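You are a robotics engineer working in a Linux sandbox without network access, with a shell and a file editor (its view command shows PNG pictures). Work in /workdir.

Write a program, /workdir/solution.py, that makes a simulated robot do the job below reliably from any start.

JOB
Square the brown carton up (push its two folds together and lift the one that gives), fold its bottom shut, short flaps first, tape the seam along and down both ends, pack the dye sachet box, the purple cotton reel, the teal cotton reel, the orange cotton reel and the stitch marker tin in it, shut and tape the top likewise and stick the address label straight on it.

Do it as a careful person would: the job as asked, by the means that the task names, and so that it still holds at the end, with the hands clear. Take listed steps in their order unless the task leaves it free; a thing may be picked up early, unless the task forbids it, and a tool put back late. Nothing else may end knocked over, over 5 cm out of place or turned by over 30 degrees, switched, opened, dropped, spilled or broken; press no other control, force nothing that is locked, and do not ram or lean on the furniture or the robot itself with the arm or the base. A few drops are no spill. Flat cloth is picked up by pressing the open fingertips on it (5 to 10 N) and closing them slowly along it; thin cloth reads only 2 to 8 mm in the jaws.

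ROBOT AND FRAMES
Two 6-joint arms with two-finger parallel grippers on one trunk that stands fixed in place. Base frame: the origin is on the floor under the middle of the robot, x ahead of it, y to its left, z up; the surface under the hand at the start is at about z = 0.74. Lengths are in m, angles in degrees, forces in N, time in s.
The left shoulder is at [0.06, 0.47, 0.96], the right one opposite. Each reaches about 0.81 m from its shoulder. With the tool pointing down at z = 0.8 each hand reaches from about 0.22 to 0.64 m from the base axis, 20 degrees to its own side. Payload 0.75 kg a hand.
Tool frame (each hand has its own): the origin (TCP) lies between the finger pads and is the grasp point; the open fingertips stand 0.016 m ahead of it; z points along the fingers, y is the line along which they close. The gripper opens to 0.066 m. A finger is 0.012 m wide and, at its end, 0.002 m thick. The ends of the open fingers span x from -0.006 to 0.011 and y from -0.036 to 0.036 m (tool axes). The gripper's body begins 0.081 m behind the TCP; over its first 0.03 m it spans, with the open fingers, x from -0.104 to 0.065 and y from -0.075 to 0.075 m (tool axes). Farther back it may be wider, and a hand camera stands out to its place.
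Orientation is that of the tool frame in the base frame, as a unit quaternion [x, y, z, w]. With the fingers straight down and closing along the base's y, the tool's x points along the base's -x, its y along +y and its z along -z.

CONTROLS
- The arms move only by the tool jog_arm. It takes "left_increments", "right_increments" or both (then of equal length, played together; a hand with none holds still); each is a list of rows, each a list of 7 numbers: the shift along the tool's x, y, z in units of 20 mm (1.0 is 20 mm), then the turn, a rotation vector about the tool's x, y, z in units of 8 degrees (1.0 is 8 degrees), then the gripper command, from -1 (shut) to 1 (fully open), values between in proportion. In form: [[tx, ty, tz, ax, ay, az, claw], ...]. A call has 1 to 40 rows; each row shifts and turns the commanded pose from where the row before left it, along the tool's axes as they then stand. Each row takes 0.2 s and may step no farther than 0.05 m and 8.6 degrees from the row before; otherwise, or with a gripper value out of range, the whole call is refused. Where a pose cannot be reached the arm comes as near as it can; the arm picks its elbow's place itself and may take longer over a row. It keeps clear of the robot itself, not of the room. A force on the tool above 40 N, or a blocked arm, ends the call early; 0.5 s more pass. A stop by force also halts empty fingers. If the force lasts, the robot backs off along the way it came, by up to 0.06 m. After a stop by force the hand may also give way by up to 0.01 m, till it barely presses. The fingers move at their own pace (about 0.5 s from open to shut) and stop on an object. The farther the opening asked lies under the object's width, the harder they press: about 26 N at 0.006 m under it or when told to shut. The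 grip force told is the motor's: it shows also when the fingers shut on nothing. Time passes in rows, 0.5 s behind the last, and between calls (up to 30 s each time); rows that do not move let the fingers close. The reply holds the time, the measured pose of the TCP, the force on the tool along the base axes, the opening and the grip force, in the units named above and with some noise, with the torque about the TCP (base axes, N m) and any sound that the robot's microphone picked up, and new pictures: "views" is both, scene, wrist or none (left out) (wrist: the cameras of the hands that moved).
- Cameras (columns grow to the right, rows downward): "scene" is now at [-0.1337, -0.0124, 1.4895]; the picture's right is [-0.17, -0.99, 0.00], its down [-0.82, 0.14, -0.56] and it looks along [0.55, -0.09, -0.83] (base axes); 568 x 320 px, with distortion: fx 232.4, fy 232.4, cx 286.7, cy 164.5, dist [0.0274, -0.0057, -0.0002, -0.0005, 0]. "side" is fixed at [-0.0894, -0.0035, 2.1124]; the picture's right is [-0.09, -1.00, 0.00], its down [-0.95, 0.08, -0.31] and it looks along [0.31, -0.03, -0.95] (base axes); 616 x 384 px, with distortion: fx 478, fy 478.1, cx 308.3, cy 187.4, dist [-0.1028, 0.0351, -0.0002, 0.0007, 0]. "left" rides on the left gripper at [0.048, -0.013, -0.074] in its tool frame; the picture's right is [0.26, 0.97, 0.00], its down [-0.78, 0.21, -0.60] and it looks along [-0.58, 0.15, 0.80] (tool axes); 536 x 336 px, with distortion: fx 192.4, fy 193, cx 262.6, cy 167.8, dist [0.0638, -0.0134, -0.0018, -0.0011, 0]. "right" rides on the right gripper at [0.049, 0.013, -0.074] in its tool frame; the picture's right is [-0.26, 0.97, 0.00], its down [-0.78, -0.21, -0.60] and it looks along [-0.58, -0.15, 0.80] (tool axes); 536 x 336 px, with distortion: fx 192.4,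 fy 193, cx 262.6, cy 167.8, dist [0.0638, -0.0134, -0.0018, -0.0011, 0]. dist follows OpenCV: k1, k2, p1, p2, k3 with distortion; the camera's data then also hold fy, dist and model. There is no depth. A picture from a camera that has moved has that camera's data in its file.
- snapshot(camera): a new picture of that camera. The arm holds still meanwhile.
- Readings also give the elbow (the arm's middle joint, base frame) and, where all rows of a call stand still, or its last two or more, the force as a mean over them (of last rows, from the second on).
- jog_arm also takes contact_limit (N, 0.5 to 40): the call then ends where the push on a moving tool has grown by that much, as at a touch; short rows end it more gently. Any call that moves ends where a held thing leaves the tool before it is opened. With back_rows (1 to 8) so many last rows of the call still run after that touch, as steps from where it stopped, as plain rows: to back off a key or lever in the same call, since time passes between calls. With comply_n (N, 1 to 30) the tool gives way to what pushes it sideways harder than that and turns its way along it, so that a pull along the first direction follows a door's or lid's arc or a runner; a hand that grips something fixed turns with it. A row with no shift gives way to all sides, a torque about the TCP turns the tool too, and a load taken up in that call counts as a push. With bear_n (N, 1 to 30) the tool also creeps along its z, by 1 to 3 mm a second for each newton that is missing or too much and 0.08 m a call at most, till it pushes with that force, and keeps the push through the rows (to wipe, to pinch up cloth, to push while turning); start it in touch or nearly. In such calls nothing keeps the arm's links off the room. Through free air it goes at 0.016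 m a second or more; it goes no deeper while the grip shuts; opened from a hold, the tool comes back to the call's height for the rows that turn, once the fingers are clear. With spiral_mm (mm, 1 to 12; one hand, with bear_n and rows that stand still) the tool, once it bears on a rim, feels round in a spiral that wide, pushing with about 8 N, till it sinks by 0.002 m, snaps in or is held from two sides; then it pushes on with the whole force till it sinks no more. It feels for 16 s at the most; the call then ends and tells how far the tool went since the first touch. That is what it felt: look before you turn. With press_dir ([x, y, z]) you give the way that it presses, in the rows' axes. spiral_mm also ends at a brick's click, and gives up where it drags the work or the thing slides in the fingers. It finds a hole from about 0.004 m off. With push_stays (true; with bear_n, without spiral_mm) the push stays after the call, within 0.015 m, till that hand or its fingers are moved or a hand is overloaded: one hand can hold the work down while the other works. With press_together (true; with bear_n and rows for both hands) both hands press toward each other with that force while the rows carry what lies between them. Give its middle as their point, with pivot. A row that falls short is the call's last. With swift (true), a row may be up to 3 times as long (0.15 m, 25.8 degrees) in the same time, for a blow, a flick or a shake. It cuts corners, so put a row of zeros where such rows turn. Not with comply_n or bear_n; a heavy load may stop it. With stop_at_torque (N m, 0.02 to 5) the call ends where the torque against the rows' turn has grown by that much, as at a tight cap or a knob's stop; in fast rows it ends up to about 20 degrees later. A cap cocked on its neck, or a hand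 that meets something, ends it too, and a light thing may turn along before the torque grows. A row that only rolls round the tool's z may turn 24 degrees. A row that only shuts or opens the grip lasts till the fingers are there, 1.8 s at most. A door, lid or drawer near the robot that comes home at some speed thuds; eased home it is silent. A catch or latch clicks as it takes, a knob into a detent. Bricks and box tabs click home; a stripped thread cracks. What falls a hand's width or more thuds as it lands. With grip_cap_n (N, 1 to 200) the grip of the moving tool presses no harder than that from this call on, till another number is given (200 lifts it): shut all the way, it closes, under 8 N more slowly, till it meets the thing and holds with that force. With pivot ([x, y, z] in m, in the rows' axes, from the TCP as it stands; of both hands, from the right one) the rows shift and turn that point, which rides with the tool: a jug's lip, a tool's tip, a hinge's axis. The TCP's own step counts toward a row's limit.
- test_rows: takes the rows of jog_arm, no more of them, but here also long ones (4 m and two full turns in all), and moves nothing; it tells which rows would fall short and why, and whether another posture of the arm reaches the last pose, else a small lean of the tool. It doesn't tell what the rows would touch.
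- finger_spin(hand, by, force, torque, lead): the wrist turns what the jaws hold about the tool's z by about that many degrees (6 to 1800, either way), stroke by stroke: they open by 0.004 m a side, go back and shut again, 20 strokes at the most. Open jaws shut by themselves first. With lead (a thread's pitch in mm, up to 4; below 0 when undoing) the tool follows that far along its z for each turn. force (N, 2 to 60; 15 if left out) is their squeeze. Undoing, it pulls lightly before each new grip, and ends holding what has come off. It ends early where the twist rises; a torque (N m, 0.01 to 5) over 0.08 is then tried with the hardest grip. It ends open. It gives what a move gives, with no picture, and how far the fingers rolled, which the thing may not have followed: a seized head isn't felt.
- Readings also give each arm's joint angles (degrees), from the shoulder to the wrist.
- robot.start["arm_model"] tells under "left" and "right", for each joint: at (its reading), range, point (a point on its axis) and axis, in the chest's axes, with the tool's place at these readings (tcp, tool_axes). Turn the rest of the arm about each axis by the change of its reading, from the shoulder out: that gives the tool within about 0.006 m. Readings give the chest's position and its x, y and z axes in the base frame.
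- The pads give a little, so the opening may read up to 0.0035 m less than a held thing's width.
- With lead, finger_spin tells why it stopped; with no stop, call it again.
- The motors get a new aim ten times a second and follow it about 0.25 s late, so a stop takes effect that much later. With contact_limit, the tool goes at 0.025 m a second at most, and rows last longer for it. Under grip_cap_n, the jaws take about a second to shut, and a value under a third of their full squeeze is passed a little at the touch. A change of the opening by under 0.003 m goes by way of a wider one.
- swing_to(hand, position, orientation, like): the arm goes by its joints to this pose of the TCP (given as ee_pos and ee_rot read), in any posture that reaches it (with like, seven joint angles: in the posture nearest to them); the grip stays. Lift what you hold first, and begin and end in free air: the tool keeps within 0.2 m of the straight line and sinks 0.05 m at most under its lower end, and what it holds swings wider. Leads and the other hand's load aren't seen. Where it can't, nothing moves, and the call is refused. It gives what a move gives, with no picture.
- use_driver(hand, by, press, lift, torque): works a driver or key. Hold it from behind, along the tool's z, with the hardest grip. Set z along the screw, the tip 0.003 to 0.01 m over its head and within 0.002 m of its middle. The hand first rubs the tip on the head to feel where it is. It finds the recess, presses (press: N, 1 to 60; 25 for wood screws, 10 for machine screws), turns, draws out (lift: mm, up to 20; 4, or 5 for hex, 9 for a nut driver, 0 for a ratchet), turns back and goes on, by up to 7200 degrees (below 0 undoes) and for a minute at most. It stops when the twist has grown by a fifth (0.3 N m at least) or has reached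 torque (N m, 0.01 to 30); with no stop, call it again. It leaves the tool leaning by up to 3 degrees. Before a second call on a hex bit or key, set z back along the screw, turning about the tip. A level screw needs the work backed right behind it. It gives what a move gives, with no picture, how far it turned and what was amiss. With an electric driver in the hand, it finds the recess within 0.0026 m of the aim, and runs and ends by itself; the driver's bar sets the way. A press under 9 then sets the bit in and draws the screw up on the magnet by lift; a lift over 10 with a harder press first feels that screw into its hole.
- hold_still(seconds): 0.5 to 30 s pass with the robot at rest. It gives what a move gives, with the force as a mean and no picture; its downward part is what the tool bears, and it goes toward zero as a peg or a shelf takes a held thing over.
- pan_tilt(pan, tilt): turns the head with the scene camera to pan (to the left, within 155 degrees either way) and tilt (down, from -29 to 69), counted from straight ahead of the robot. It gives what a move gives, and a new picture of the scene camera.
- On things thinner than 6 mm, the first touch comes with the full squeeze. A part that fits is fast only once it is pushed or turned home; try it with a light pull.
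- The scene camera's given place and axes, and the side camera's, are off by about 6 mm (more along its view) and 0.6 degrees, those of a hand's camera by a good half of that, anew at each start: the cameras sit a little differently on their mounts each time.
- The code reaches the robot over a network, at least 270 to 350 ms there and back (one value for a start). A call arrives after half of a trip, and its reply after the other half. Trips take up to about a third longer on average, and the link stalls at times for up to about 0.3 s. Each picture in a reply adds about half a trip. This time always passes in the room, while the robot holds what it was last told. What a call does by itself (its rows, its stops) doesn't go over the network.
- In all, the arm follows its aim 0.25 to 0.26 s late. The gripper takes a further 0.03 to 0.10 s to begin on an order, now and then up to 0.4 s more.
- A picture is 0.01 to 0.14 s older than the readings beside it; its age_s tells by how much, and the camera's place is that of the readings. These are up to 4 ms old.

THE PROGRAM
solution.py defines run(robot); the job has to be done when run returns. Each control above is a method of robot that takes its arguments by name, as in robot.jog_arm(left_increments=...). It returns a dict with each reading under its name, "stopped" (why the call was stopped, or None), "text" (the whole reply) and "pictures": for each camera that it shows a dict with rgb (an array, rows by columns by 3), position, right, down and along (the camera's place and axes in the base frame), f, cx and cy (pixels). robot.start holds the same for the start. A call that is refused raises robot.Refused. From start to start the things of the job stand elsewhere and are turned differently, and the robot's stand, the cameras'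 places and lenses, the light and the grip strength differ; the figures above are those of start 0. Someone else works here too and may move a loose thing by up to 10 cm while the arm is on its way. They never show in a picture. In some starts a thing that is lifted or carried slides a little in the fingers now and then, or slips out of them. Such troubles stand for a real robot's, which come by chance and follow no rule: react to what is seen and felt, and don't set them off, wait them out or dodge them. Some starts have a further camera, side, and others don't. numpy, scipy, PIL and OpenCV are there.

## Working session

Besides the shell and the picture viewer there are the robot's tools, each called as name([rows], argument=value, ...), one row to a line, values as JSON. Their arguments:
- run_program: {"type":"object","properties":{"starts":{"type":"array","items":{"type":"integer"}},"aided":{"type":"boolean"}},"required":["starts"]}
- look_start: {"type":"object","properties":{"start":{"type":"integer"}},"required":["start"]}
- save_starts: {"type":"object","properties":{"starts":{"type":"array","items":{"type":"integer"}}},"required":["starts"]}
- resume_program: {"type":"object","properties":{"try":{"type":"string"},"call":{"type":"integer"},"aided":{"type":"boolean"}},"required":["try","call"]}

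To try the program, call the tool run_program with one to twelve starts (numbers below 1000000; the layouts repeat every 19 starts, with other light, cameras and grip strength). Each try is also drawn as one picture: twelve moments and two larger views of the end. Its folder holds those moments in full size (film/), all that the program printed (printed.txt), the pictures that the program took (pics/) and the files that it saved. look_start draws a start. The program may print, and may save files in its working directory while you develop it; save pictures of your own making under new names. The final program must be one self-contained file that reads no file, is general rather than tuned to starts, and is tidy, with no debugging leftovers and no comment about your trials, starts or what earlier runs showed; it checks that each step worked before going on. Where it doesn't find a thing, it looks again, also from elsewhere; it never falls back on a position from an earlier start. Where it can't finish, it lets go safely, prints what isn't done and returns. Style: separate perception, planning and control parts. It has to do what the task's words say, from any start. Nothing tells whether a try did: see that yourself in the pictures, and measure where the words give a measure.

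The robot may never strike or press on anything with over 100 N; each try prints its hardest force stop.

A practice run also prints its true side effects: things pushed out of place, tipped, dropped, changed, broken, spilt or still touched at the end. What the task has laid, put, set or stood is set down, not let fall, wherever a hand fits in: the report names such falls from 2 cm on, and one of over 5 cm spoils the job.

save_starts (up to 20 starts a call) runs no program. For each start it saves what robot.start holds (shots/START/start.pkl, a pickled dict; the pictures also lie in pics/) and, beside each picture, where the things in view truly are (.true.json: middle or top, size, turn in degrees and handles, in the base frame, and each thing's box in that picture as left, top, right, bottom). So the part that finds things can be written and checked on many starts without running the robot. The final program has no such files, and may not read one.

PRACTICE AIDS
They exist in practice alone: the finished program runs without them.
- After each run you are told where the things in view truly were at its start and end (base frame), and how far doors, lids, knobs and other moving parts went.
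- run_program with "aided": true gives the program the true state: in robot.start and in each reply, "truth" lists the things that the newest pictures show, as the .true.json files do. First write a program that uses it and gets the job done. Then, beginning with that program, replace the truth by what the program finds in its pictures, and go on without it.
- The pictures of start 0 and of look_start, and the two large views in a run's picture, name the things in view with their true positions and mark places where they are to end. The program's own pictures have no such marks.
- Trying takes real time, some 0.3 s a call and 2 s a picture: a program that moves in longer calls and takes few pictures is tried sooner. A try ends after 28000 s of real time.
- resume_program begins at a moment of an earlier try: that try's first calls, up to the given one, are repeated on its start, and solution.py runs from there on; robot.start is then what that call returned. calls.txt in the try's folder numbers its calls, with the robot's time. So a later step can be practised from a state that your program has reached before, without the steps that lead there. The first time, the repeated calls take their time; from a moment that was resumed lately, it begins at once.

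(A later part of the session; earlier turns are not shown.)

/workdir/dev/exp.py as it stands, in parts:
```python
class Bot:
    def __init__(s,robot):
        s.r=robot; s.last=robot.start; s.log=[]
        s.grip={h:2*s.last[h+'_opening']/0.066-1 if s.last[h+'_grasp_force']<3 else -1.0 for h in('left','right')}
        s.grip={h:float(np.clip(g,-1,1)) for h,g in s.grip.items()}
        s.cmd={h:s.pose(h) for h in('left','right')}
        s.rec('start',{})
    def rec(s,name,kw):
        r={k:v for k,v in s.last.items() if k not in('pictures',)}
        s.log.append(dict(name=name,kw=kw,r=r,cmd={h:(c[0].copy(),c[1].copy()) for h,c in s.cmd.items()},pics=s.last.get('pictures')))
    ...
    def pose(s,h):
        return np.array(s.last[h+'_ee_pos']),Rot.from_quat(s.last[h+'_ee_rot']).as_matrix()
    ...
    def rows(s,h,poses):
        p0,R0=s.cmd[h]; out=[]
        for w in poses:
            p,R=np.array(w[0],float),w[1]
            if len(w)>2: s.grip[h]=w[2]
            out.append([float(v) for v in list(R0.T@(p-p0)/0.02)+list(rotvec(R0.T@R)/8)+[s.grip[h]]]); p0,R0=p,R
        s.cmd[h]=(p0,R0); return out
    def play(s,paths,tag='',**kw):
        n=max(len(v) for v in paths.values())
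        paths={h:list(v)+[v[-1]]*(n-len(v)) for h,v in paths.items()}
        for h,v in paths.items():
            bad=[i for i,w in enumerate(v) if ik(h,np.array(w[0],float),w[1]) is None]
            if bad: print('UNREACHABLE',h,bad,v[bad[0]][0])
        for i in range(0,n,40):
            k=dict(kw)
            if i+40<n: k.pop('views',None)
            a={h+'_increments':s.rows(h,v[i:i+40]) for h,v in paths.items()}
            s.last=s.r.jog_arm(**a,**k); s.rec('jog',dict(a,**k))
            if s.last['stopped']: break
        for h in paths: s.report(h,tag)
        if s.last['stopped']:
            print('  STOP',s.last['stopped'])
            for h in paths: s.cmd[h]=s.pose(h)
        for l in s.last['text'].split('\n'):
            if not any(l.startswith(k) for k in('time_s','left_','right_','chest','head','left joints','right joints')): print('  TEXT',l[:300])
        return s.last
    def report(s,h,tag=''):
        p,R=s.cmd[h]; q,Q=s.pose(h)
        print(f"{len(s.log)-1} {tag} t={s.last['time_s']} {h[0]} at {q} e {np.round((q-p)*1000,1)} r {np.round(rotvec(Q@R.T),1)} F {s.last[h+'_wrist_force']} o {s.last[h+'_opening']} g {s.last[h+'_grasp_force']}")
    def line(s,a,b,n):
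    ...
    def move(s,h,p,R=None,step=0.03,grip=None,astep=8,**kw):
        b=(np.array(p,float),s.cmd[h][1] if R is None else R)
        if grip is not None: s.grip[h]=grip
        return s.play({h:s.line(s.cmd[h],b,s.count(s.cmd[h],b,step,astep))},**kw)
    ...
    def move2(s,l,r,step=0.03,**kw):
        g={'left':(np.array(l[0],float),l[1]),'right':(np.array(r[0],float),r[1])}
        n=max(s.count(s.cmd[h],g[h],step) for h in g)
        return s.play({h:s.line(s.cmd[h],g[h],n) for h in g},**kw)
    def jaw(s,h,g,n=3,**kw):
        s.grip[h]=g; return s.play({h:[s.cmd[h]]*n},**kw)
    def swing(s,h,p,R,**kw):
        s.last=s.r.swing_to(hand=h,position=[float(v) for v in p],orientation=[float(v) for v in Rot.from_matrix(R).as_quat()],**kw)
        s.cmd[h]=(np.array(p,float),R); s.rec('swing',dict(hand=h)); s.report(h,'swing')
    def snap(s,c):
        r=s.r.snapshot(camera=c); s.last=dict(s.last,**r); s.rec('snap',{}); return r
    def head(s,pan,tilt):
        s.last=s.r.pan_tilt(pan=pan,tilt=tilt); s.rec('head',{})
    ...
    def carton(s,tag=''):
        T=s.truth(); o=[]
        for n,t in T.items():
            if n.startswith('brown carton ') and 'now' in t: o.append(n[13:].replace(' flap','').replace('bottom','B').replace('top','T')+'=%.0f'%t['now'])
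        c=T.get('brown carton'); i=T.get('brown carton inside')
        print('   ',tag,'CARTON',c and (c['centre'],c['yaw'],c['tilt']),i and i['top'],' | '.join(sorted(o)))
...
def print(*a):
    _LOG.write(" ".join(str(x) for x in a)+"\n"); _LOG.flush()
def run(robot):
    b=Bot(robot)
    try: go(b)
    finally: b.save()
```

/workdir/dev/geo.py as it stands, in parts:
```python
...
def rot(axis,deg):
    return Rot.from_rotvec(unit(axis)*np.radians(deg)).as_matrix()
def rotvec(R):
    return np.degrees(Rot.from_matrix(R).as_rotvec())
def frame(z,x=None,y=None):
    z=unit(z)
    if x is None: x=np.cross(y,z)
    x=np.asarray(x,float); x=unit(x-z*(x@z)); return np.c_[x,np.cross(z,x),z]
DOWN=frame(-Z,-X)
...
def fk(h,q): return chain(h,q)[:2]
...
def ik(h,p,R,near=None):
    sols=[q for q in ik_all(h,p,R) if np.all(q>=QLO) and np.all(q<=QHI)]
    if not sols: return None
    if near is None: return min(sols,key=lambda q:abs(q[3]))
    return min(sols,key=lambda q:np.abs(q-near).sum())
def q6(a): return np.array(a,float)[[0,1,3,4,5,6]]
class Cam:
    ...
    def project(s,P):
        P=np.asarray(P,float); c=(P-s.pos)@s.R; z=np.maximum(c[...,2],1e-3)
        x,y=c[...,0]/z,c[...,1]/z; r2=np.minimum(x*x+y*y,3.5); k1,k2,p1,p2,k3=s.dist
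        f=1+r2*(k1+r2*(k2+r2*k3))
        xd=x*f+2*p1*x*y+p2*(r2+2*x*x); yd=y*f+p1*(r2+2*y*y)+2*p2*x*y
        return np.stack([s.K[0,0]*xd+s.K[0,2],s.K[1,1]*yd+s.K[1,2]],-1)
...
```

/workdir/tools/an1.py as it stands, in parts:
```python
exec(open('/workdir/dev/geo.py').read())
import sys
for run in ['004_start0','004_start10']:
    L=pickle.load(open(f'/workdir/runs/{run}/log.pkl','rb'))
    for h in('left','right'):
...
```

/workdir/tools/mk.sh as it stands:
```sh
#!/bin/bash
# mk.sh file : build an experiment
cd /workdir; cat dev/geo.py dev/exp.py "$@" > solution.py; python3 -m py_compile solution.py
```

View /workdir/view/a.png

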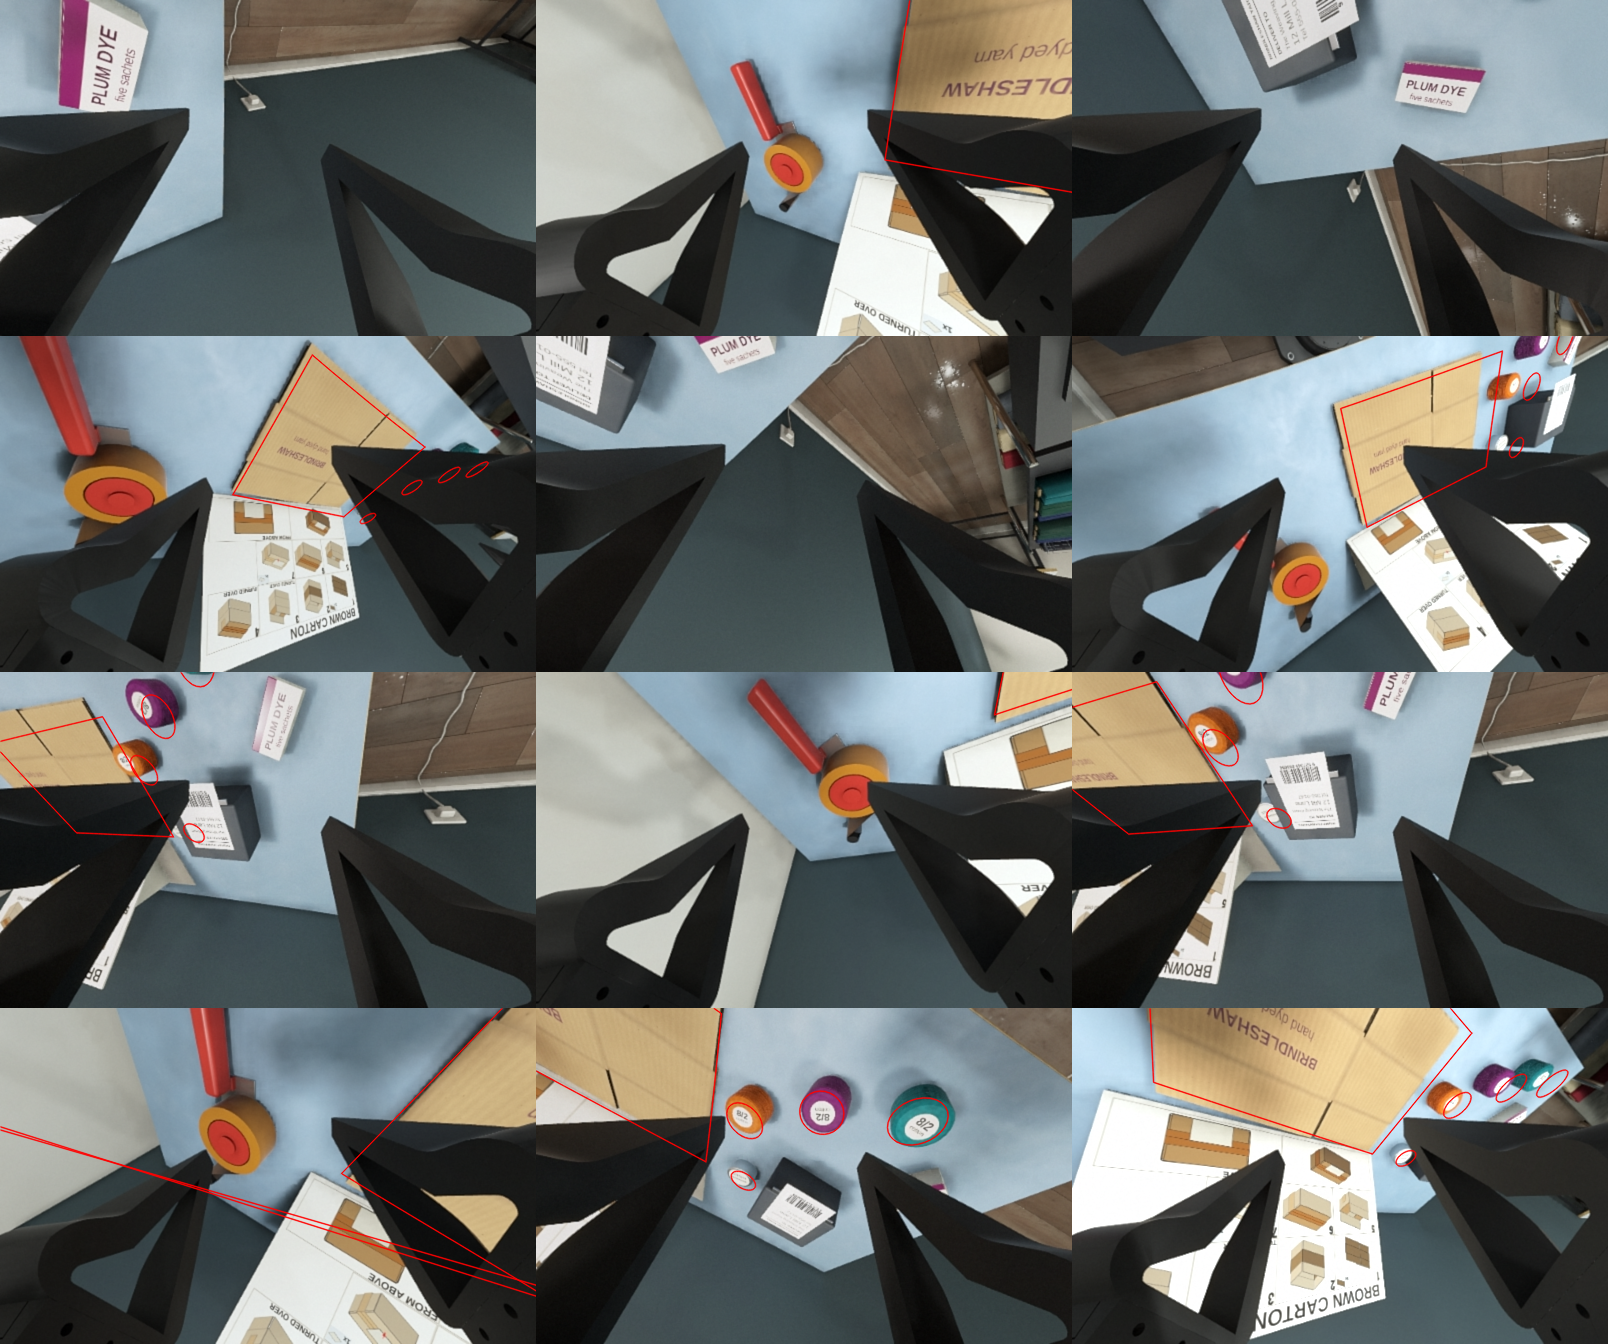

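```bash
cd /workdir
cat > dev/e2.py <<'E'
def go(b):
    b.head(-20,55)
    x=0.392; yl=-0.085; yr=-0.455
    def RL(t): return rot(X,-t)@frame(-Z,Y)
    def RR(t): return rot(X,t)@frame(-Z,-Y)
    def tcp(tip,R): return np.array(tip)-R[:,2]*0.016
    L=lambda y,z,t:(tcp([x,y,z],RL(t)),RL(t))
    R=lambda y,z,t:(tcp([x,y,z],RR(t)),RR(t))
    b.move2(L(yl+0.025,0.9,15),R(yr-0.025,0.9,15))
    b.move2(L(yl+0.025,0.77,15),R(yr-0.025,0.77,15))
    b.move('left',*L(yl+0.025,0.73,15),step=0.004,contact_limit=3)
    b.move('right',*R(yr-0.025,0.73,15),step=0.004,contact_limit=3,views='both')
    zl=b.pose('left')[0][2]-0.016*np.cos(np.radians(15)); zr=b.pose('right')[0][2]-0.016*np.cos(np.radians(15))
    print(zl,zr)
    zl+=0.002; zr+=0.002
    for d in (0.015,0.008,0.002,-0.004):
        b.move2(L(yl+d,zl,15),R(yr-d,zr,15),step=0.003)
    b.snap('scene'); b.carton()
    for a0,a1 in ((0,6),(6,15),(15,30),(30,45),(45,60)):
        A=np.radians(np.linspace(a0,a1,6)[1:])
        b.play({'left':[L(yl-0.004,zl,15) for a in A],'right':[R(yr+0.004+0.15*(1-np.cos(a)),zr+0.15*np.sin(a),15) for a in A]},views='scene'); b.carton(a1)
    b.snap('side'); b.snap('left'); b.snap('right')
    p,Q=b.cmd['right']; b.move('right',p+[0,-0.1,0.0],step=0.01,views='scene'); b.carton('released')
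    b.jaw('right',1,n=20,views='scene'); b.carton('later')
E
tools/mk.sh dev/e2.py
```

```text
(no output)
```

run_program(starts=[10], aided=true)

```text
start 10: the program ran to its end; ended at 36 s after 20 calls; force stops 0; side effects: none; picture: runs/005_start10/film.png
truly, at the start (base frame, m): brown carton middle [0.392, -0.195, 0.742], turned -90.0 degrees; dye sachet box middle [0.415, 0.146, 0.755], turned -175.0 degrees; brown carton inside top [0.347, -0.195, 0.818], turned -90.0 degrees; purple cotton reel middle [0.404, 0.007, 0.761], turned 70.0 degrees; teal cotton reel middle [0.302, 0.127, 0.761], turned -179.0 degrees; orange cotton reel middle [0.474, 0.215, 0.761], turned 111.0 degrees; stitch marker tin middle [0.329, 0.013, 0.753], turned 104.0 degrees; address label middle [0.512, 0.08, 0.815], turned -90.0 degrees; brown carton left wall middle [0.392, -0.16, 0.748], turned to 2.0 degrees (shut 90.0, open 0.0); brown carton left top flap middle [0.477, -0.16, 0.748], turned to 0.0 degrees (shut 90.0, open 0.0); brown carton front top flap middle [0.481, -0.195, 0.742], turned to 0.0 degrees (shut 90.0, open 0.0); brown carton left bottom flap middle [0.307, -0.16, 0.748], turned to 0.0 degrees (shut 90.0, open 0.0); brown carton front bottom flap middle [0.303, -0.195, 0.742], turned to 0.0 degrees (shut 90.0, open 0.0); brown carton back wall middle [0.392, -0.345, 0.751], turned to 178.0 degrees (shut 90.0, open 0.0); brown carton back top flap middle [0.481, -0.345, 0.751], turned to 0.0 degrees (shut 90.0, open 0.0); brown carton back bottom flap middle [0.303, -0.345, 0.751], turned to 0.0 degrees (shut 90.0, open 0.0)
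truly, at the end (base frame, m): brown carton middle [0.392, -0.195, 0.742], turned -90.0 degrees; dye sachet box middle [0.415, 0.146, 0.755], turned -175.0 degrees; brown carton inside top [0.347, -0.195, 0.818], turned -90.0 degrees; purple cotton reel middle [0.404, 0.007, 0.761], turned 70.0 degrees; teal cotton reel middle [0.302, 0.127, 0.761], turned -179.0 degrees; orange cotton reel middle [0.474, 0.215, 0.761], turned 111.0 degrees; stitch marker tin middle [0.329, 0.013, 0.753], turned 104.0 degrees; address label middle [0.512, 0.08, 0.815], turned -90.0 degrees; brown carton left wall middle [0.392, -0.16, 0.748], turned to 2.0 degrees (shut 90.0, open 0.0); brown carton left bottom flap middle [0.307, -0.16, 0.748], turned to 0.0 degrees (shut 90.0, open 0.0); brown carton left top flap middle [0.477, -0.16, 0.748], turned to 0.0 degrees (shut 90.0, open 0.0); brown carton front bottom flap middle [0.303, -0.195, 0.742], turned to 0.0 degrees (shut 90.0, open 0.0); brown carton front top flap middle [0.481, -0.195, 0.742], turned to 0.0 degrees (shut 90.0, open 0.0); brown carton right wall middle [0.392, -0.38, 0.744], turned to 2.0 degrees (shut 90.0, open 0.0); red tape gun middle [0.421, -0.606, 0.769], turned 10.0 degrees; brown carton back wall middle [0.392, -0.345, 0.751], turned to 178.0 degrees (shut 90.0, open 0.0)
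truly, parts that move: brown carton left wall turns from 90 (shut) to 0 (open) degrees: 2 at the start, 2 to 2 on the way, 2 at the end; brown carton left top flap turns from 90 (shut) to 0 (open) degrees: 0 at the start, 0 to 0 on the way, 0 at the end; brown carton front top flap turns from 90 (shut) to 0 (open) degrees: 0 at the start, 0 to 0 on the way, 0 at the end; brown carton left bottom flap turns from 90 (shut) to 0 (open) degrees: 0 at the start, 0 to 0 on the way, 0 at the end; brown carton front bottom flap turns from 90 (shut) to 0 (open) degrees: 0 at the start, 0 to 0 on the way, 0 at the end; brown carton back wall turns from 90 (shut) to 0 (open) degrees: 178 at the start, 178 to 178 on the way, 178 at the end; brown carton back top flap turns from 90 (shut) to 0 (open) degrees: 0 at the start, 0 to 0 on the way, 0 at the end; brown carton back bottom flap turns from 90 (shut) to 0 (open) degrees: 0 at the start, 0 to 0 on the way, 0 at the end
```

```bash
cd /workdir; cat > tools/last.py <<'E'
# last.py [run] [first] : print log and make a montage of the pictures of a run
import sys,glob,os,pickle,numpy as np,cv2
runs=sorted(glob.glob('/workdir/runs/*'))
a=sys.argv[1:]
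run=runs[-1] if not a or a[0]=='-' else glob.glob('/workdir/runs/'+a[0]+'*')[0]
first=int(a[1]) if len(a)>1 else 1
last=int(a[2]) if len(a)>2 else 10000
print(run)
on=False
for l in open(run+'/log.txt'):
    w=l.split(' ')[0]
    if w.isdigit(): on=first<=int(w)<=last
    if (on or first<=1) and 'stops so far' not in l: print(l.rstrip()[:230])
L=pickle.load(open(run+'/log.pkl','rb'))
ims=[]
def crop(p):
    im=p['rgb']
    return im
exec(open('/workdir/dev/geo.py').read())
cams=a[3].split(',') if len(a)>3 else ['scene','side','left','right']
for i,e in enumerate(L):
    if i<first or i>last or not e['pics']: continue
    for c,p in e['pics'].items():
        if c not in cams: continue
        im=p['rgb']
        if c in('scene','side'):
            C=Cam(p); u=C.project([0.38,-0.2,0.85]); s=C.K[0,0]/np.linalg.norm(C.pos-[0.38,-0.2,0.85])*0.36
            M=np.array([[240/s,0,240-u[0]*240/s],[0,240/s,170-u[1]*240/s]]); im=cv2.warpAffine(im,M,(480,340),flags=cv2.INTER_CUBIC)
        else: im=cv2.resize(im,(480,340),interpolation=cv2.INTER_AREA)
        im=im.copy(); cv2.putText(im,f'{i} {c}',(3,14),0,0.5,(255,255,0),1); ims.append(im)
if ims:
    n=4 if len(ims)>6 else 3
    while len(ims)%n: ims.append(ims[0]*0)
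    cv2.imwrite('/workdir/view/a.png',np.vstack([np.hstack(ims[i:i+n]) for i in range(0,len(ims),n)])[...,::-1])
E
python3 tools/last.py
```

```text
/workdir/runs/005_start10
2  t=4.9 l at [ 0.3898 -0.0573  0.9168] e [-2.2 -1.4  1.3] r [ 0.3 -0.   0.3] F [-9.1, 13.2, -1.3] o 0.0659 g 0.1
2  t=4.9 r at [ 0.3908 -0.4842  0.9133] e [-1.2 -0.1 -2.2] r [ 0.6 -0.2 -0.1] F [-5.5, 1.2, -0.1] o 0.0659 g 0.0
3  t=6.8 l at [ 0.3929 -0.0575  0.7946] e [ 0.9 -1.6  9.1] r [-0.1 -0.5  0.1] F [-0.5, -2.1, 2.3] o 0.0659 g 0.1
3  t=6.8 r at [ 0.3955 -0.4819  0.7897] e [3.5 2.2 4.2] r [ 0.8 -0.6 -0.2] F [2.0, -1.5, 4.9] o 0.0659 g 0.1
4  t=8.6 l at [ 0.3905 -0.0546  0.7795] e [-1.5  1.3 34. ] r [ 0.8  0.2 -0.1] F [-5.4, 7.0, -2.6] o 0.0659 g 0.0
  STOP stopped in row 4 (left hand): the force on the tool changed by as much as was asked; the commanded pose now lies on the row's line, as far along as the tool got
  TEXT stopped in row 4 (left hand): the force on the tool changed by as much as was asked; the commanded pose now lies on the row's line, as far along as the tool got
5  t=10.0 r at [ 0.3952 -0.4823  0.7865] e [ 3.2  1.8 41. ] r [ 0.6 -0.6 -0.3] F [1.4, -0.5, -3.0] o 0.0659 g 0.1
  STOP stopped in row 3 (right hand): the force on the tool changed by as much as was asked; the commanded pose now lies on the row's line, as far along as the tool got
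  TEXT stopped in row 3 (right hand): the force on the tool changed by as much as was asked; the commanded pose now lies on the row's line, as far along as the tool got
0.7643451867793749 0.7710451867793748
6  t=11.9 l at [ 0.3944 -0.0639  0.7851] e [2.4 2.  3.3] r [-0.  -0.1  0. ] F [-10.9, 15.4, 2.4] o 0.0659 g 0.0
6  t=11.9 r at [ 0.392  -0.4748  0.7863] e [ 0.  -0.7 -2.2] r [0.4 0.2 0. ] F [9.5, -1.5, -6.1] o 0.0659 g 0.1
7  t=13.3 l at [ 0.3936 -0.0718  0.7862] e [1.6 1.1 4.4] r [-0.1  0.  -0. ] F [-10.7, 17.0, 2.3] o 0.0659 g 0.0
7  t=13.3 r at [ 0.3917 -0.4674  0.7865] e [-0.3 -0.3 -2. ] r [0.4 0.6 0.5] F [8.1, -1.5, -4.9] o 0.0659 g 0.1
8  t=14.7 l at [ 0.3941 -0.0787  0.7864] e [2.1 0.2 4.6] r [-0.1  0.   0.2] F [-10.6, 17.2, 2.0] o 0.0659 g 0.0
8  t=14.7 r at [ 0.3922 -0.4608  0.7862] e [ 0.2  0.3 -2.3] r [0.3 0.5 0.3] F [9.4, -1.2, -5.0] o 0.0659 g 0.0
UNREACHABLE left [1, 2] [ 0.392  -0.0829  0.7818]
9  t=16.1 l at [ 0.3938 -0.0835  0.7868] e [1.8 1.4 5. ] r [-0.1  0.   0.2] F [-7.0, 10.8, 1.7] o 0.0659 g 0.1
9  t=16.1 r at [ 0.3926 -0.4557  0.7872] e [ 0.6 -0.6 -1.3] r [0.3 0.5 0.3] F [8.6, -1.5, -4.6] o 0.0659 g 0.0
     CARTON ([0.392, -0.195, 0.742], -90.0, 0) [0.347, -0.195, 0.818] back wall=178 | front B=0 | left B=0 | left T=0 | left wall=2 | right B=-0 | right T=-0 | right wall=2
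UNREACHABLE left [0, 1, 2, 3, 4] [ 0.392  -0.0849  0.7818]
11  t=18.4 l at [ 0.3934 -0.0838  0.7866] e [1.4 1.1 4.8] r [-0.1  0.   0. ] F [-2.0, 3.2, 1.9] o 0.0659 g 0.1
11  t=18.4 r at [ 0.3917 -0.455   0.8016] e [-0.3 -0.7 -2.6] r [0.3 0.3 0.3] F [4.7, -1.4, -6.5] o 0.0659 g 0.1
    6 CARTON ([0.392, -0.195, 0.742], -90.0, 0) [0.347, -0.195, 0.818] back wall=178 | front B=0 | left B=0 | left T=0 | left wall=2 | right B=-0 | right T=-0 | right wall=2
UNREACHABLE left [0, 1, 2, 3, 4] [ 0.392  -0.0849  0.7818]
12  t=20.4 l at [ 0.3933 -0.0838  0.7864] e [1.3 1.1 4.6] r [-0.1  0.   0. ] F [-1.1, 2.8, 1.9] o 0.0659 g 0.0
12  t=20.4 r at [ 0.3875 -0.4526  0.8221] e [-4.5 -2.6 -5.2] r [0.3 1.  0. ] F [-0.7, 0.3, -7.6] o 0.0659 g 0.1
    15 CARTON ([0.392, -0.195, 0.742], -90.0, 0) [0.347, -0.195, 0.818] back wall=178 | front B=0 | left B=0 | left T=0 | left wall=2 | right B=-0 | right T=-0 | right wall=2
UNREACHABLE left [0, 1, 2, 3, 4] [ 0.392  -0.0849  0.7818]
13  t=22.4 l at [ 0.3932 -0.0838  0.7862] e [1.2 1.1 4.4] r [-0.1  0.   0. ] F [-2.1, 3.1, 1.3] o 0.0659 g 0.1
13  t=22.4 r at [ 0.3867 -0.4357  0.8585] e [-5.3 -0.7 -5. ] r [0.2 1.  0.1] F [-0.9, -0.6, -6.2] o 0.0659 g 0.1
    30 CARTON ([0.392, -0.195, 0.742], -90.0, 0) [0.347, -0.195, 0.818] back wall=178 | front B=0 | front T=0 | left B=0 | left T=0 | left wall=2 | right B=-0 | right wall=2
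UNREACHABLE left [0, 1, 2, 3, 4] [ 0.392  -0.0849  0.7818]
14  t=24.4 l at [ 0.3931 -0.0838  0.7859] e [1.1 1.1 4.1] r [-0.1  0.   0. ] F [-8.4, 12.7, 1.0] o 0.0659 g 0.2
14  t=24.4 r at [ 0.389  -0.412   0.8888] e [-3.  -0.8 -5.8] r [0.1 1.  0.1] F [-0.5, -0.2, -7.8] o 0.0659 g 0.0
    45 CARTON ([0.392, -0.195, 0.742], -90.0, 0) [0.347, -0.195, 0.818] back wall=178 | front B=0 | front T=0 | left B=0 | left T=0 | left wall=2 | right B=-0 | right wall=2
UNREACHABLE left [0, 1, 2, 3, 4] [ 0.392  -0.0849  0.7818]
15  t=26.3 l at [ 0.3931 -0.0839  0.786 ] e [1.1 1.  4.2] r [-0.1  0.   0. ] F [-7.4, 11.1, 1.1] o 0.0659 g 0.1
15  t=26.3 r at [ 0.3886 -0.3825  0.9141] e [-3.4 -2.4 -4.3] r [-0.   1.   0.1] F [0.7, 0.1, -6.9] o 0.0659 g 0.1
    60 CARTON ([0.392, -0.195, 0.742], -90.0, 0) [0.347, -0.195, 0.818] back B=0 | back wall=178 | front B=0 | front T=0 | left B=0 | left T=0 | left wall=2 | right wall=2
19  t=30.7 r at [ 0.3887 -0.4784  0.9182] e [-3.3  1.7 -0.2] r [0.4 0.2 0.1] F [-5.8, 2.0, -2.7] o 0.0659 g 0.1
    released CARTON ([0.392, -0.195, 0.742], -90.0, 0) [0.347, -0.195, 0.818] back wall=178 | front B=0 | front T=0 | left B=0 | left T=0 | left wall=2
20  t=35.8 r at [ 0.3897 -0.4787  0.919 ] e [-2.3  1.4  0.6] r [0.3 0.2 0. ] F [-4.1, 0.8, -2.2] o 0.0659 g 0.1
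    later CARTON ([0.392, -0.195, 0.742], -90.0, 0) [0.347, -0.195, 0.818] back wall=178 | front B=0 | front T=0 | left B=0 | left T=0 | left wall=2
```

View /workdir/view/a.png

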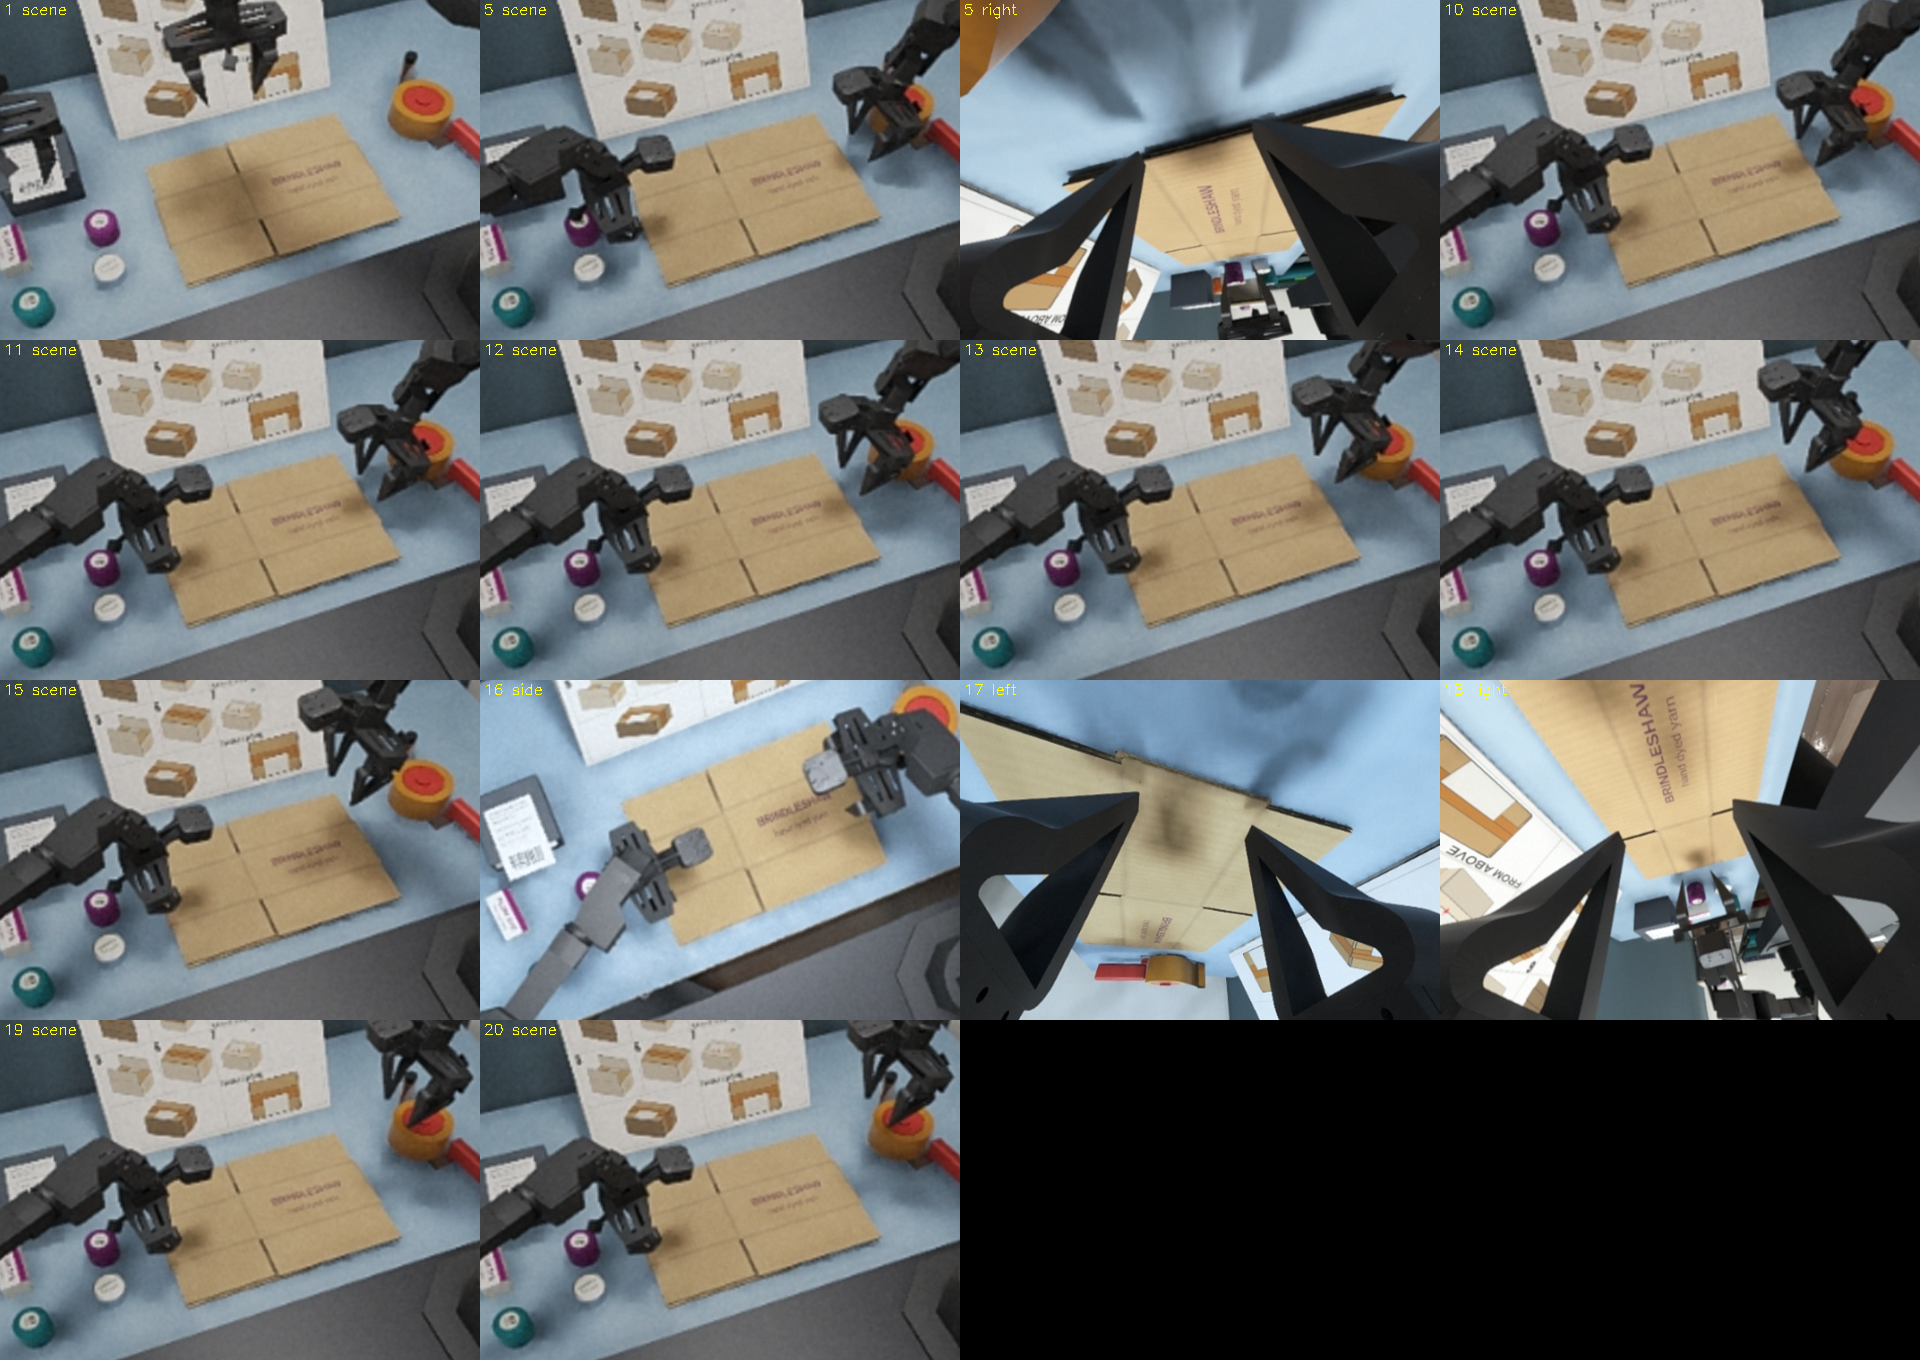

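```bash
cd /workdir; cat > tools/an2.py <<'E'
exec(open('/workdir/dev/geo.py').read())
import sys
from scipy.optimize import least_squares
def seq(L,h):
    p,R=L[0]['cmd'][h]; q=q6(L[0]['r'][h+'_joint angles']); out=[]
    for e in L[1:]:
        rows=e['kw'].get(h+'_increments',[])
        if e['name']=='swing' or e['r']['stopped']: break
        qs=[]
        for r in rows:
            p=p+R@np.array(r[:3])*0.02; R=R@Rot.from_rotvec(np.radians(np.array(r[3:6])*8)).as_matrix()
            q=ik(h,p,R,q); qs.append(q)
        if rows: out.append((np.array(qs),q6(e['r'][h+'_joint angles'])))
    return out
for run in ['004_start0','004_start10']:
    L=pickle.load(open(f'/workdir/runs/{run}/log.pkl','rb'))
    for h in('left','right'):
        S=seq(L,h); q0=q6(L[0]['r'][h+'_joint angles']); o=[]
        for j in range(6):
            def res(x):
                y=q0[j]; r=[]
                for qs,qm in S:
                    for c in qs[:,j]: y=np.clip(y,c+x[1]-x[0],c+x[1]+x[0])
                    r.append(y-qm[j])
                return r
            f=least_squares(res,[0.4,0]); o.append('%.2f/%+.2f(%.2f)'%(f.x[0],f.x[1],np.std(f.fun)))
        print(run,h,*o)
E
python3 tools/an2.py
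```

```text
004_start0 left 0.10/-0.04(0.13) 0.58/+0.05(0.17) 0.45/+0.12(0.15) 0.19/+0.14(0.21) 0.27/-0.09(0.18) 0.17/-0.13(0.21)
004_start0 right 0.12/-0.26(0.21) 0.46/+0.25(0.27) 0.48/+0.17(0.20) 0.29/+0.89(0.37) 0.18/-0.19(0.30) 0.24/-0.69(0.42)
004_start10 left 0.18/-0.04(0.19) 0.57/+0.04(0.23) 0.48/+0.10(0.27) 0.14/+0.38(0.23) 0.25/+0.01(0.23) 0.15/-0.29(0.29)
004_start10 right 0.19/-0.16(0.22) 0.44/+0.17(0.31) 0.53/+0.16(0.27) 0.26/+0.53(0.38) 0.23/-0.12(0.24) 0.23/-0.41(0.43)
```

```bash
cd /workdir; cat > tools/an2.py <<'E'
exec(open('/workdir/dev/geo.py').read())
import sys
from scipy.optimize import least_squares
def seq(L,h,d,mode):
    p,R=L[0]['cmd'][h]; p=p+d[:3]/1000; R=Rot.from_rotvec(np.radians(d[3:])).as_matrix()@R
    q=q6(L[0]['r'][h+'_joint angles']); out=[]
    for e in L[1:]:
        rows=e['kw'].get(h+'_increments',[])
        if e['name']=='swing' or e['r']['stopped']: break
        qs=[]
        for r in rows:
            dR=Rot.from_rotvec(np.radians(np.array(r[3:6])*8)).as_matrix()
            p=p+(R if mode==0 else R@dR)@np.array(r[:3])*0.02; R=R@dR
            k=ik(h,p,R,q); q=q if k is None else k; qs.append(q)
        if rows: out.append((np.array(qs),q6(e['r'][h+'_joint angles'])))
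    return out
for run in ['004_start0','004_start10']:
    L=pickle.load(open(f'/workdir/runs/{run}/log.pkl','rb'))
    for h in('left','right'):
        q0=q6(L[0]['r'][h+'_joint angles'])
        def res(x):
            S=seq(L,h,x[:6],0); y=q0; r=[]
            for qs,qm in S:
                for c in qs: y=np.clip(y,c-x[6:12],c+x[6:12])
                r.append(y-qm)
            return np.ravel(r)
        f=least_squares(res,[0]*6+[.3]*6,max_nfev=8); print(run,h,np.round(f.x,2),np.round(f.fun.reshape(-1,6).std(0),2),np.round(f.fun.reshape(-1,6).mean(0),2),rotvec(Rot.from_rotvec(np.radians(f.x[3:6])).as_matrix()@L[0]['cmd'][h][1]@DOWN.T))
E
python3 tools/an2.py
```

```text
004_start0 left [ 0.04  0.02 -0.41 -0.11  0.07 -0.01  0.11  0.57  0.44  0.2   0.27  0.19] [0.13 0.17 0.15 0.21 0.17 0.19] [ 0.   -0.02 -0.05 -0.   -0.05  0.04] [ 0.5818  0.6395 -0.2374]
004_start0 right [0.1  0.06 2.83 0.81 0.09 0.04 0.15 0.46 0.51 0.36 0.25 0.28] [0.18 0.22 0.17 0.28 0.23 0.33] [ 0.   -0.16 -0.09 -0.03 -0.1   0.03] [0.1207 0.5454 0.2716]
004_start10 left [-0.54 -0.44  0.22 -0.24  0.23 -0.07  0.19  0.55  0.48  0.15  0.26  0.18] [0.18 0.23 0.27 0.2  0.24 0.27] [ 0.   -0.03 -0.08  0.   -0.08  0.04] [ 0.5573  0.8045 -0.301 ]
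004_start10 right [ 0.14  0.48  1.31  0.51 -0.05 -0.    0.22  0.41  0.55  0.28  0.24  0.29] [0.22 0.34 0.25 0.28 0.22 0.31] [-0.   -0.15 -0.06 -0.01 -0.12  0.04] [-0.0591  0.5178  0.2284]
```

```bash
cd /workdir; python3 - <<'E'
s=open('dev/exp.py').read()
s=s.replace("""        s.rec('start',{})""","""        s.sent=dict(s.cmd); s.lead={h:np.zeros(6) for h in s.cmd}; s.qd={h:s.q(h) for h in s.cmd}
        s.rec('start',{})""")
s=s.replace("""        p0,R0=s.cmd[h]; out=[]
        for w in poses:
            p,R=np.array(w[0],float),w[1]
""","""        p0,R0=s.sent[h]; out=[]
        for w in poses:
            p,R=np.array(w[0],float),w[1]; s.cmd[h]=(p,R)
            q=ik(h,p,R,s.qd[h])
            if q is not None:
                s.lead[h]=np.clip(s.lead[h]+2*(q-s.qd[h]),-LAG,LAG); s.qd[h]=q
                p,R=fk(h,q+s.lead[h])
""")
s=s.replace("s.cmd[h]=(p0,R0); return out","s.sent[h]=(p0,R0); return out")
s=s.replace("for h in paths: s.cmd[h]=s.pose(h)","for h in paths: s.cmd[h]=s.sent[h]=s.pose(h); s.lead[h]*=0; s.qd[h]=s.q(h)")
s=s.replace("s.cmd[h]=(np.array(p,float),R); s.rec","s.cmd[h]=s.sent[h]=(np.array(p,float),R); s.lead[h]*=0; s.qd[h]=s.q(h); s.rec")
s=s.replace("astep=8","astep=7")
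s=s.replace("'left joints','right joints')","'left joints','right joints','stopped','stops so')")
s=s.replace("""F {s.last[h+'_wrist_force']} o {s.last[h+'_opening']} g {s.last[h+'_grasp_force']}")""","""F {s.last[h+'_wrist_force']}"+(f" o {s.last[h+'_opening']} g {s.last[h+'_grasp_force']}" if s.grip[h]<1 else ''))""")
s="LAG=np.array([.15,.5,.5,.25,.25,.25])\n"+s
s=s.replace("def run(robot):","""def tcp(tip,R): return np.array(tip,float)-R[:,2]*0.016
def run(robot):""")
open('dev/exp.py','w').write(s)
E
cat > dev/e2.py <<'E'
def go(b):
    b.head(-20,55)
    x=0.392; yl=-0.085; yr=-0.455
    def RL(t): return rot(X,-t)@frame(-Z,Y)
    def RR(t): return rot(X,t)@frame(-Z,-Y)
    L=lambda y,z,t=28:(tcp([x,y,z],RL(t)),RL(t))
    R=lambda y,z,t=20:(tcp([x,y,z],RR(t)),RR(t))
    b.move2(L(yl+0.025,0.9),R(yr-0.025,0.9))
    b.move2(L(yl+0.025,0.76),R(yr-0.025,0.76))
    zl=zr=0.742
    b.move2(L(yl+0.025,zl),R(yr-0.025,zr),step=0.005)
    for d in (0.008,0.002,-0.004):
        b.move2(L(yl+d,zl),R(yr-d,zr),step=0.003)
    b.snap('left'); b.snap('right'); b.carton()
    for a0,a1 in ((0,6),(6,15),(15,30),(30,45),(45,60)):
        A=np.radians(np.linspace(a0,a1,6)[1:])
        b.play({'left':[L(yl-0.004,zl) for a in A],'right':[R(yr+0.004+0.15*(1-np.cos(a)),zr+0.15*np.sin(a)) for a in A]},views='scene'); b.carton(a1)
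    b.snap('side'); b.snap('right')
    p,Q=b.cmd['right']; b.move('right',p+[0,-0.1,0.0],step=0.01,views='scene'); b.carton('released')
    b.jaw('right',1,n=20,views='scene'); b.carton('later')
E
tools/mk.sh dev/e2.py
```

```text
(no output)
```

run_program(starts=[10], aided=true)

```text
start 10: the program ran to its end; ended at 34 s after 18 calls; force stops 0; side effects: none; picture: runs/006_start10/film.png
truly, at the start (base frame, m): brown carton middle [0.392, -0.195, 0.742], turned -90.0 degrees; dye sachet box middle [0.415, 0.146, 0.755], turned -175.0 degrees; brown carton inside top [0.347, -0.195, 0.818], turned -90.0 degrees; purple cotton reel middle [0.404, 0.007, 0.761], turned 70.0 degrees; teal cotton reel middle [0.302, 0.127, 0.761], turned -179.0 degrees; orange cotton reel middle [0.474, 0.215, 0.761], turned 111.0 degrees; stitch marker tin middle [0.329, 0.013, 0.753], turned 104.0 degrees; address label middle [0.512, 0.08, 0.815], turned -90.0 degrees; brown carton left wall middle [0.392, -0.16, 0.748], turned to 2.0 degrees (shut 90.0, open 0.0); brown carton left top flap middle [0.477, -0.16, 0.748], turned to 0.0 degrees (shut 90.0, open 0.0); brown carton front top flap middle [0.481, -0.195, 0.742], turned to 0.0 degrees (shut 90.0, open 0.0); brown carton left bottom flap middle [0.307, -0.16, 0.748], turned to 0.0 degrees (shut 90.0, open 0.0); brown carton front bottom flap middle [0.303, -0.195, 0.742], turned to 0.0 degrees (shut 90.0, open 0.0); brown carton back wall middle [0.392, -0.345, 0.751], turned to 178.0 degrees (shut 90.0, open 0.0); brown carton back top flap middle [0.481, -0.345, 0.751], turned to 0.0 degrees (shut 90.0, open 0.0); brown carton back bottom flap middle [0.303, -0.345, 0.751],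 turned to 0.0 degrees (shut 90.0, open 0.0)
truly, at the end (base frame, m): brown carton middle [0.399, -0.2, 0.742], turned -88.0 degrees; dye sachet box middle [0.415, 0.146, 0.755], turned -175.0 degrees; brown carton inside top [0.354, -0.202, 0.819], turned -88.0 degrees; purple cotton reel middle [0.404, 0.007, 0.761], turned 70.0 degrees; teal cotton reel middle [0.302, 0.127, 0.761], turned -179.0 degrees; orange cotton reel middle [0.474, 0.215, 0.761], turned 111.0 degrees; stitch marker tin middle [0.329, 0.013, 0.753], turned 104.0 degrees; address label middle [0.512, 0.08, 0.815], turned -90.0 degrees; brown carton left wall middle [0.398, -0.165, 0.748], turned to 2.0 degrees (shut 90.0, open 0.0); brown carton left top flap middle [0.483, -0.163, 0.748], turned to 0.2 degrees (shut 90.0, open 0.0); brown carton left bottom flap middle [0.313, -0.168, 0.748], turned to 0.1 degrees (shut 90.0, open 0.0); red tape gun middle [0.421, -0.606, 0.769], turned 10.0 degrees; brown carton front top flap middle [0.488, -0.197, 0.742], turned to -0.1 degrees (shut 90.0, open 0.0); brown carton front bottom flap middle [0.31, -0.203, 0.742], turned to 0.1 degrees (shut 90.0, open 0.0); brown carton right wall middle [0.405, -0.386, 0.744], turned to 2.0 degrees (shut 90.0, open 0.0); label feeder middle [0.538, 0.08, 0.777], turned -90.0 degrees
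truly, parts that move: brown carton left wall turns from 90 (shut) to 0 (open) degrees: 2 at the start, 2 to 2 on the way, 2 at the end; brown carton left top flap turns from 90 (shut) to 0 (open) degrees: 0 at the start, 0 to 0.2 on the way, 0.2 at the end; brown carton front top flap turns from 90 (shut) to 0 (open) degrees: 0 at the start, -0.1 to 0.1 on the way, -0.1 at the end; brown carton left bottom flap turns from 90 (shut) to 0 (open) degrees: 0 at the start, 0 to 0.1 on the way, 0.1 at the end; brown carton front bottom flap turns from 90 (shut) to 0 (open) degrees: 0 at the start, 0 to 0.1 on the way, 0.1 at the end; brown carton back wall turns from 90 (shut) to 0 (open) degrees: 178 at the start, 178 to 178 on the way, 178 at the end; brown carton back top flap turns from 90 (shut) to 0 (open) degrees: 0 at the start, 0 to 0 on the way, 0 at the end; brown carton back bottom flap turns from 90 (shut) to 0 (open) degrees: 0 at the start, 0 to 0 on the way, 0 at the end
```

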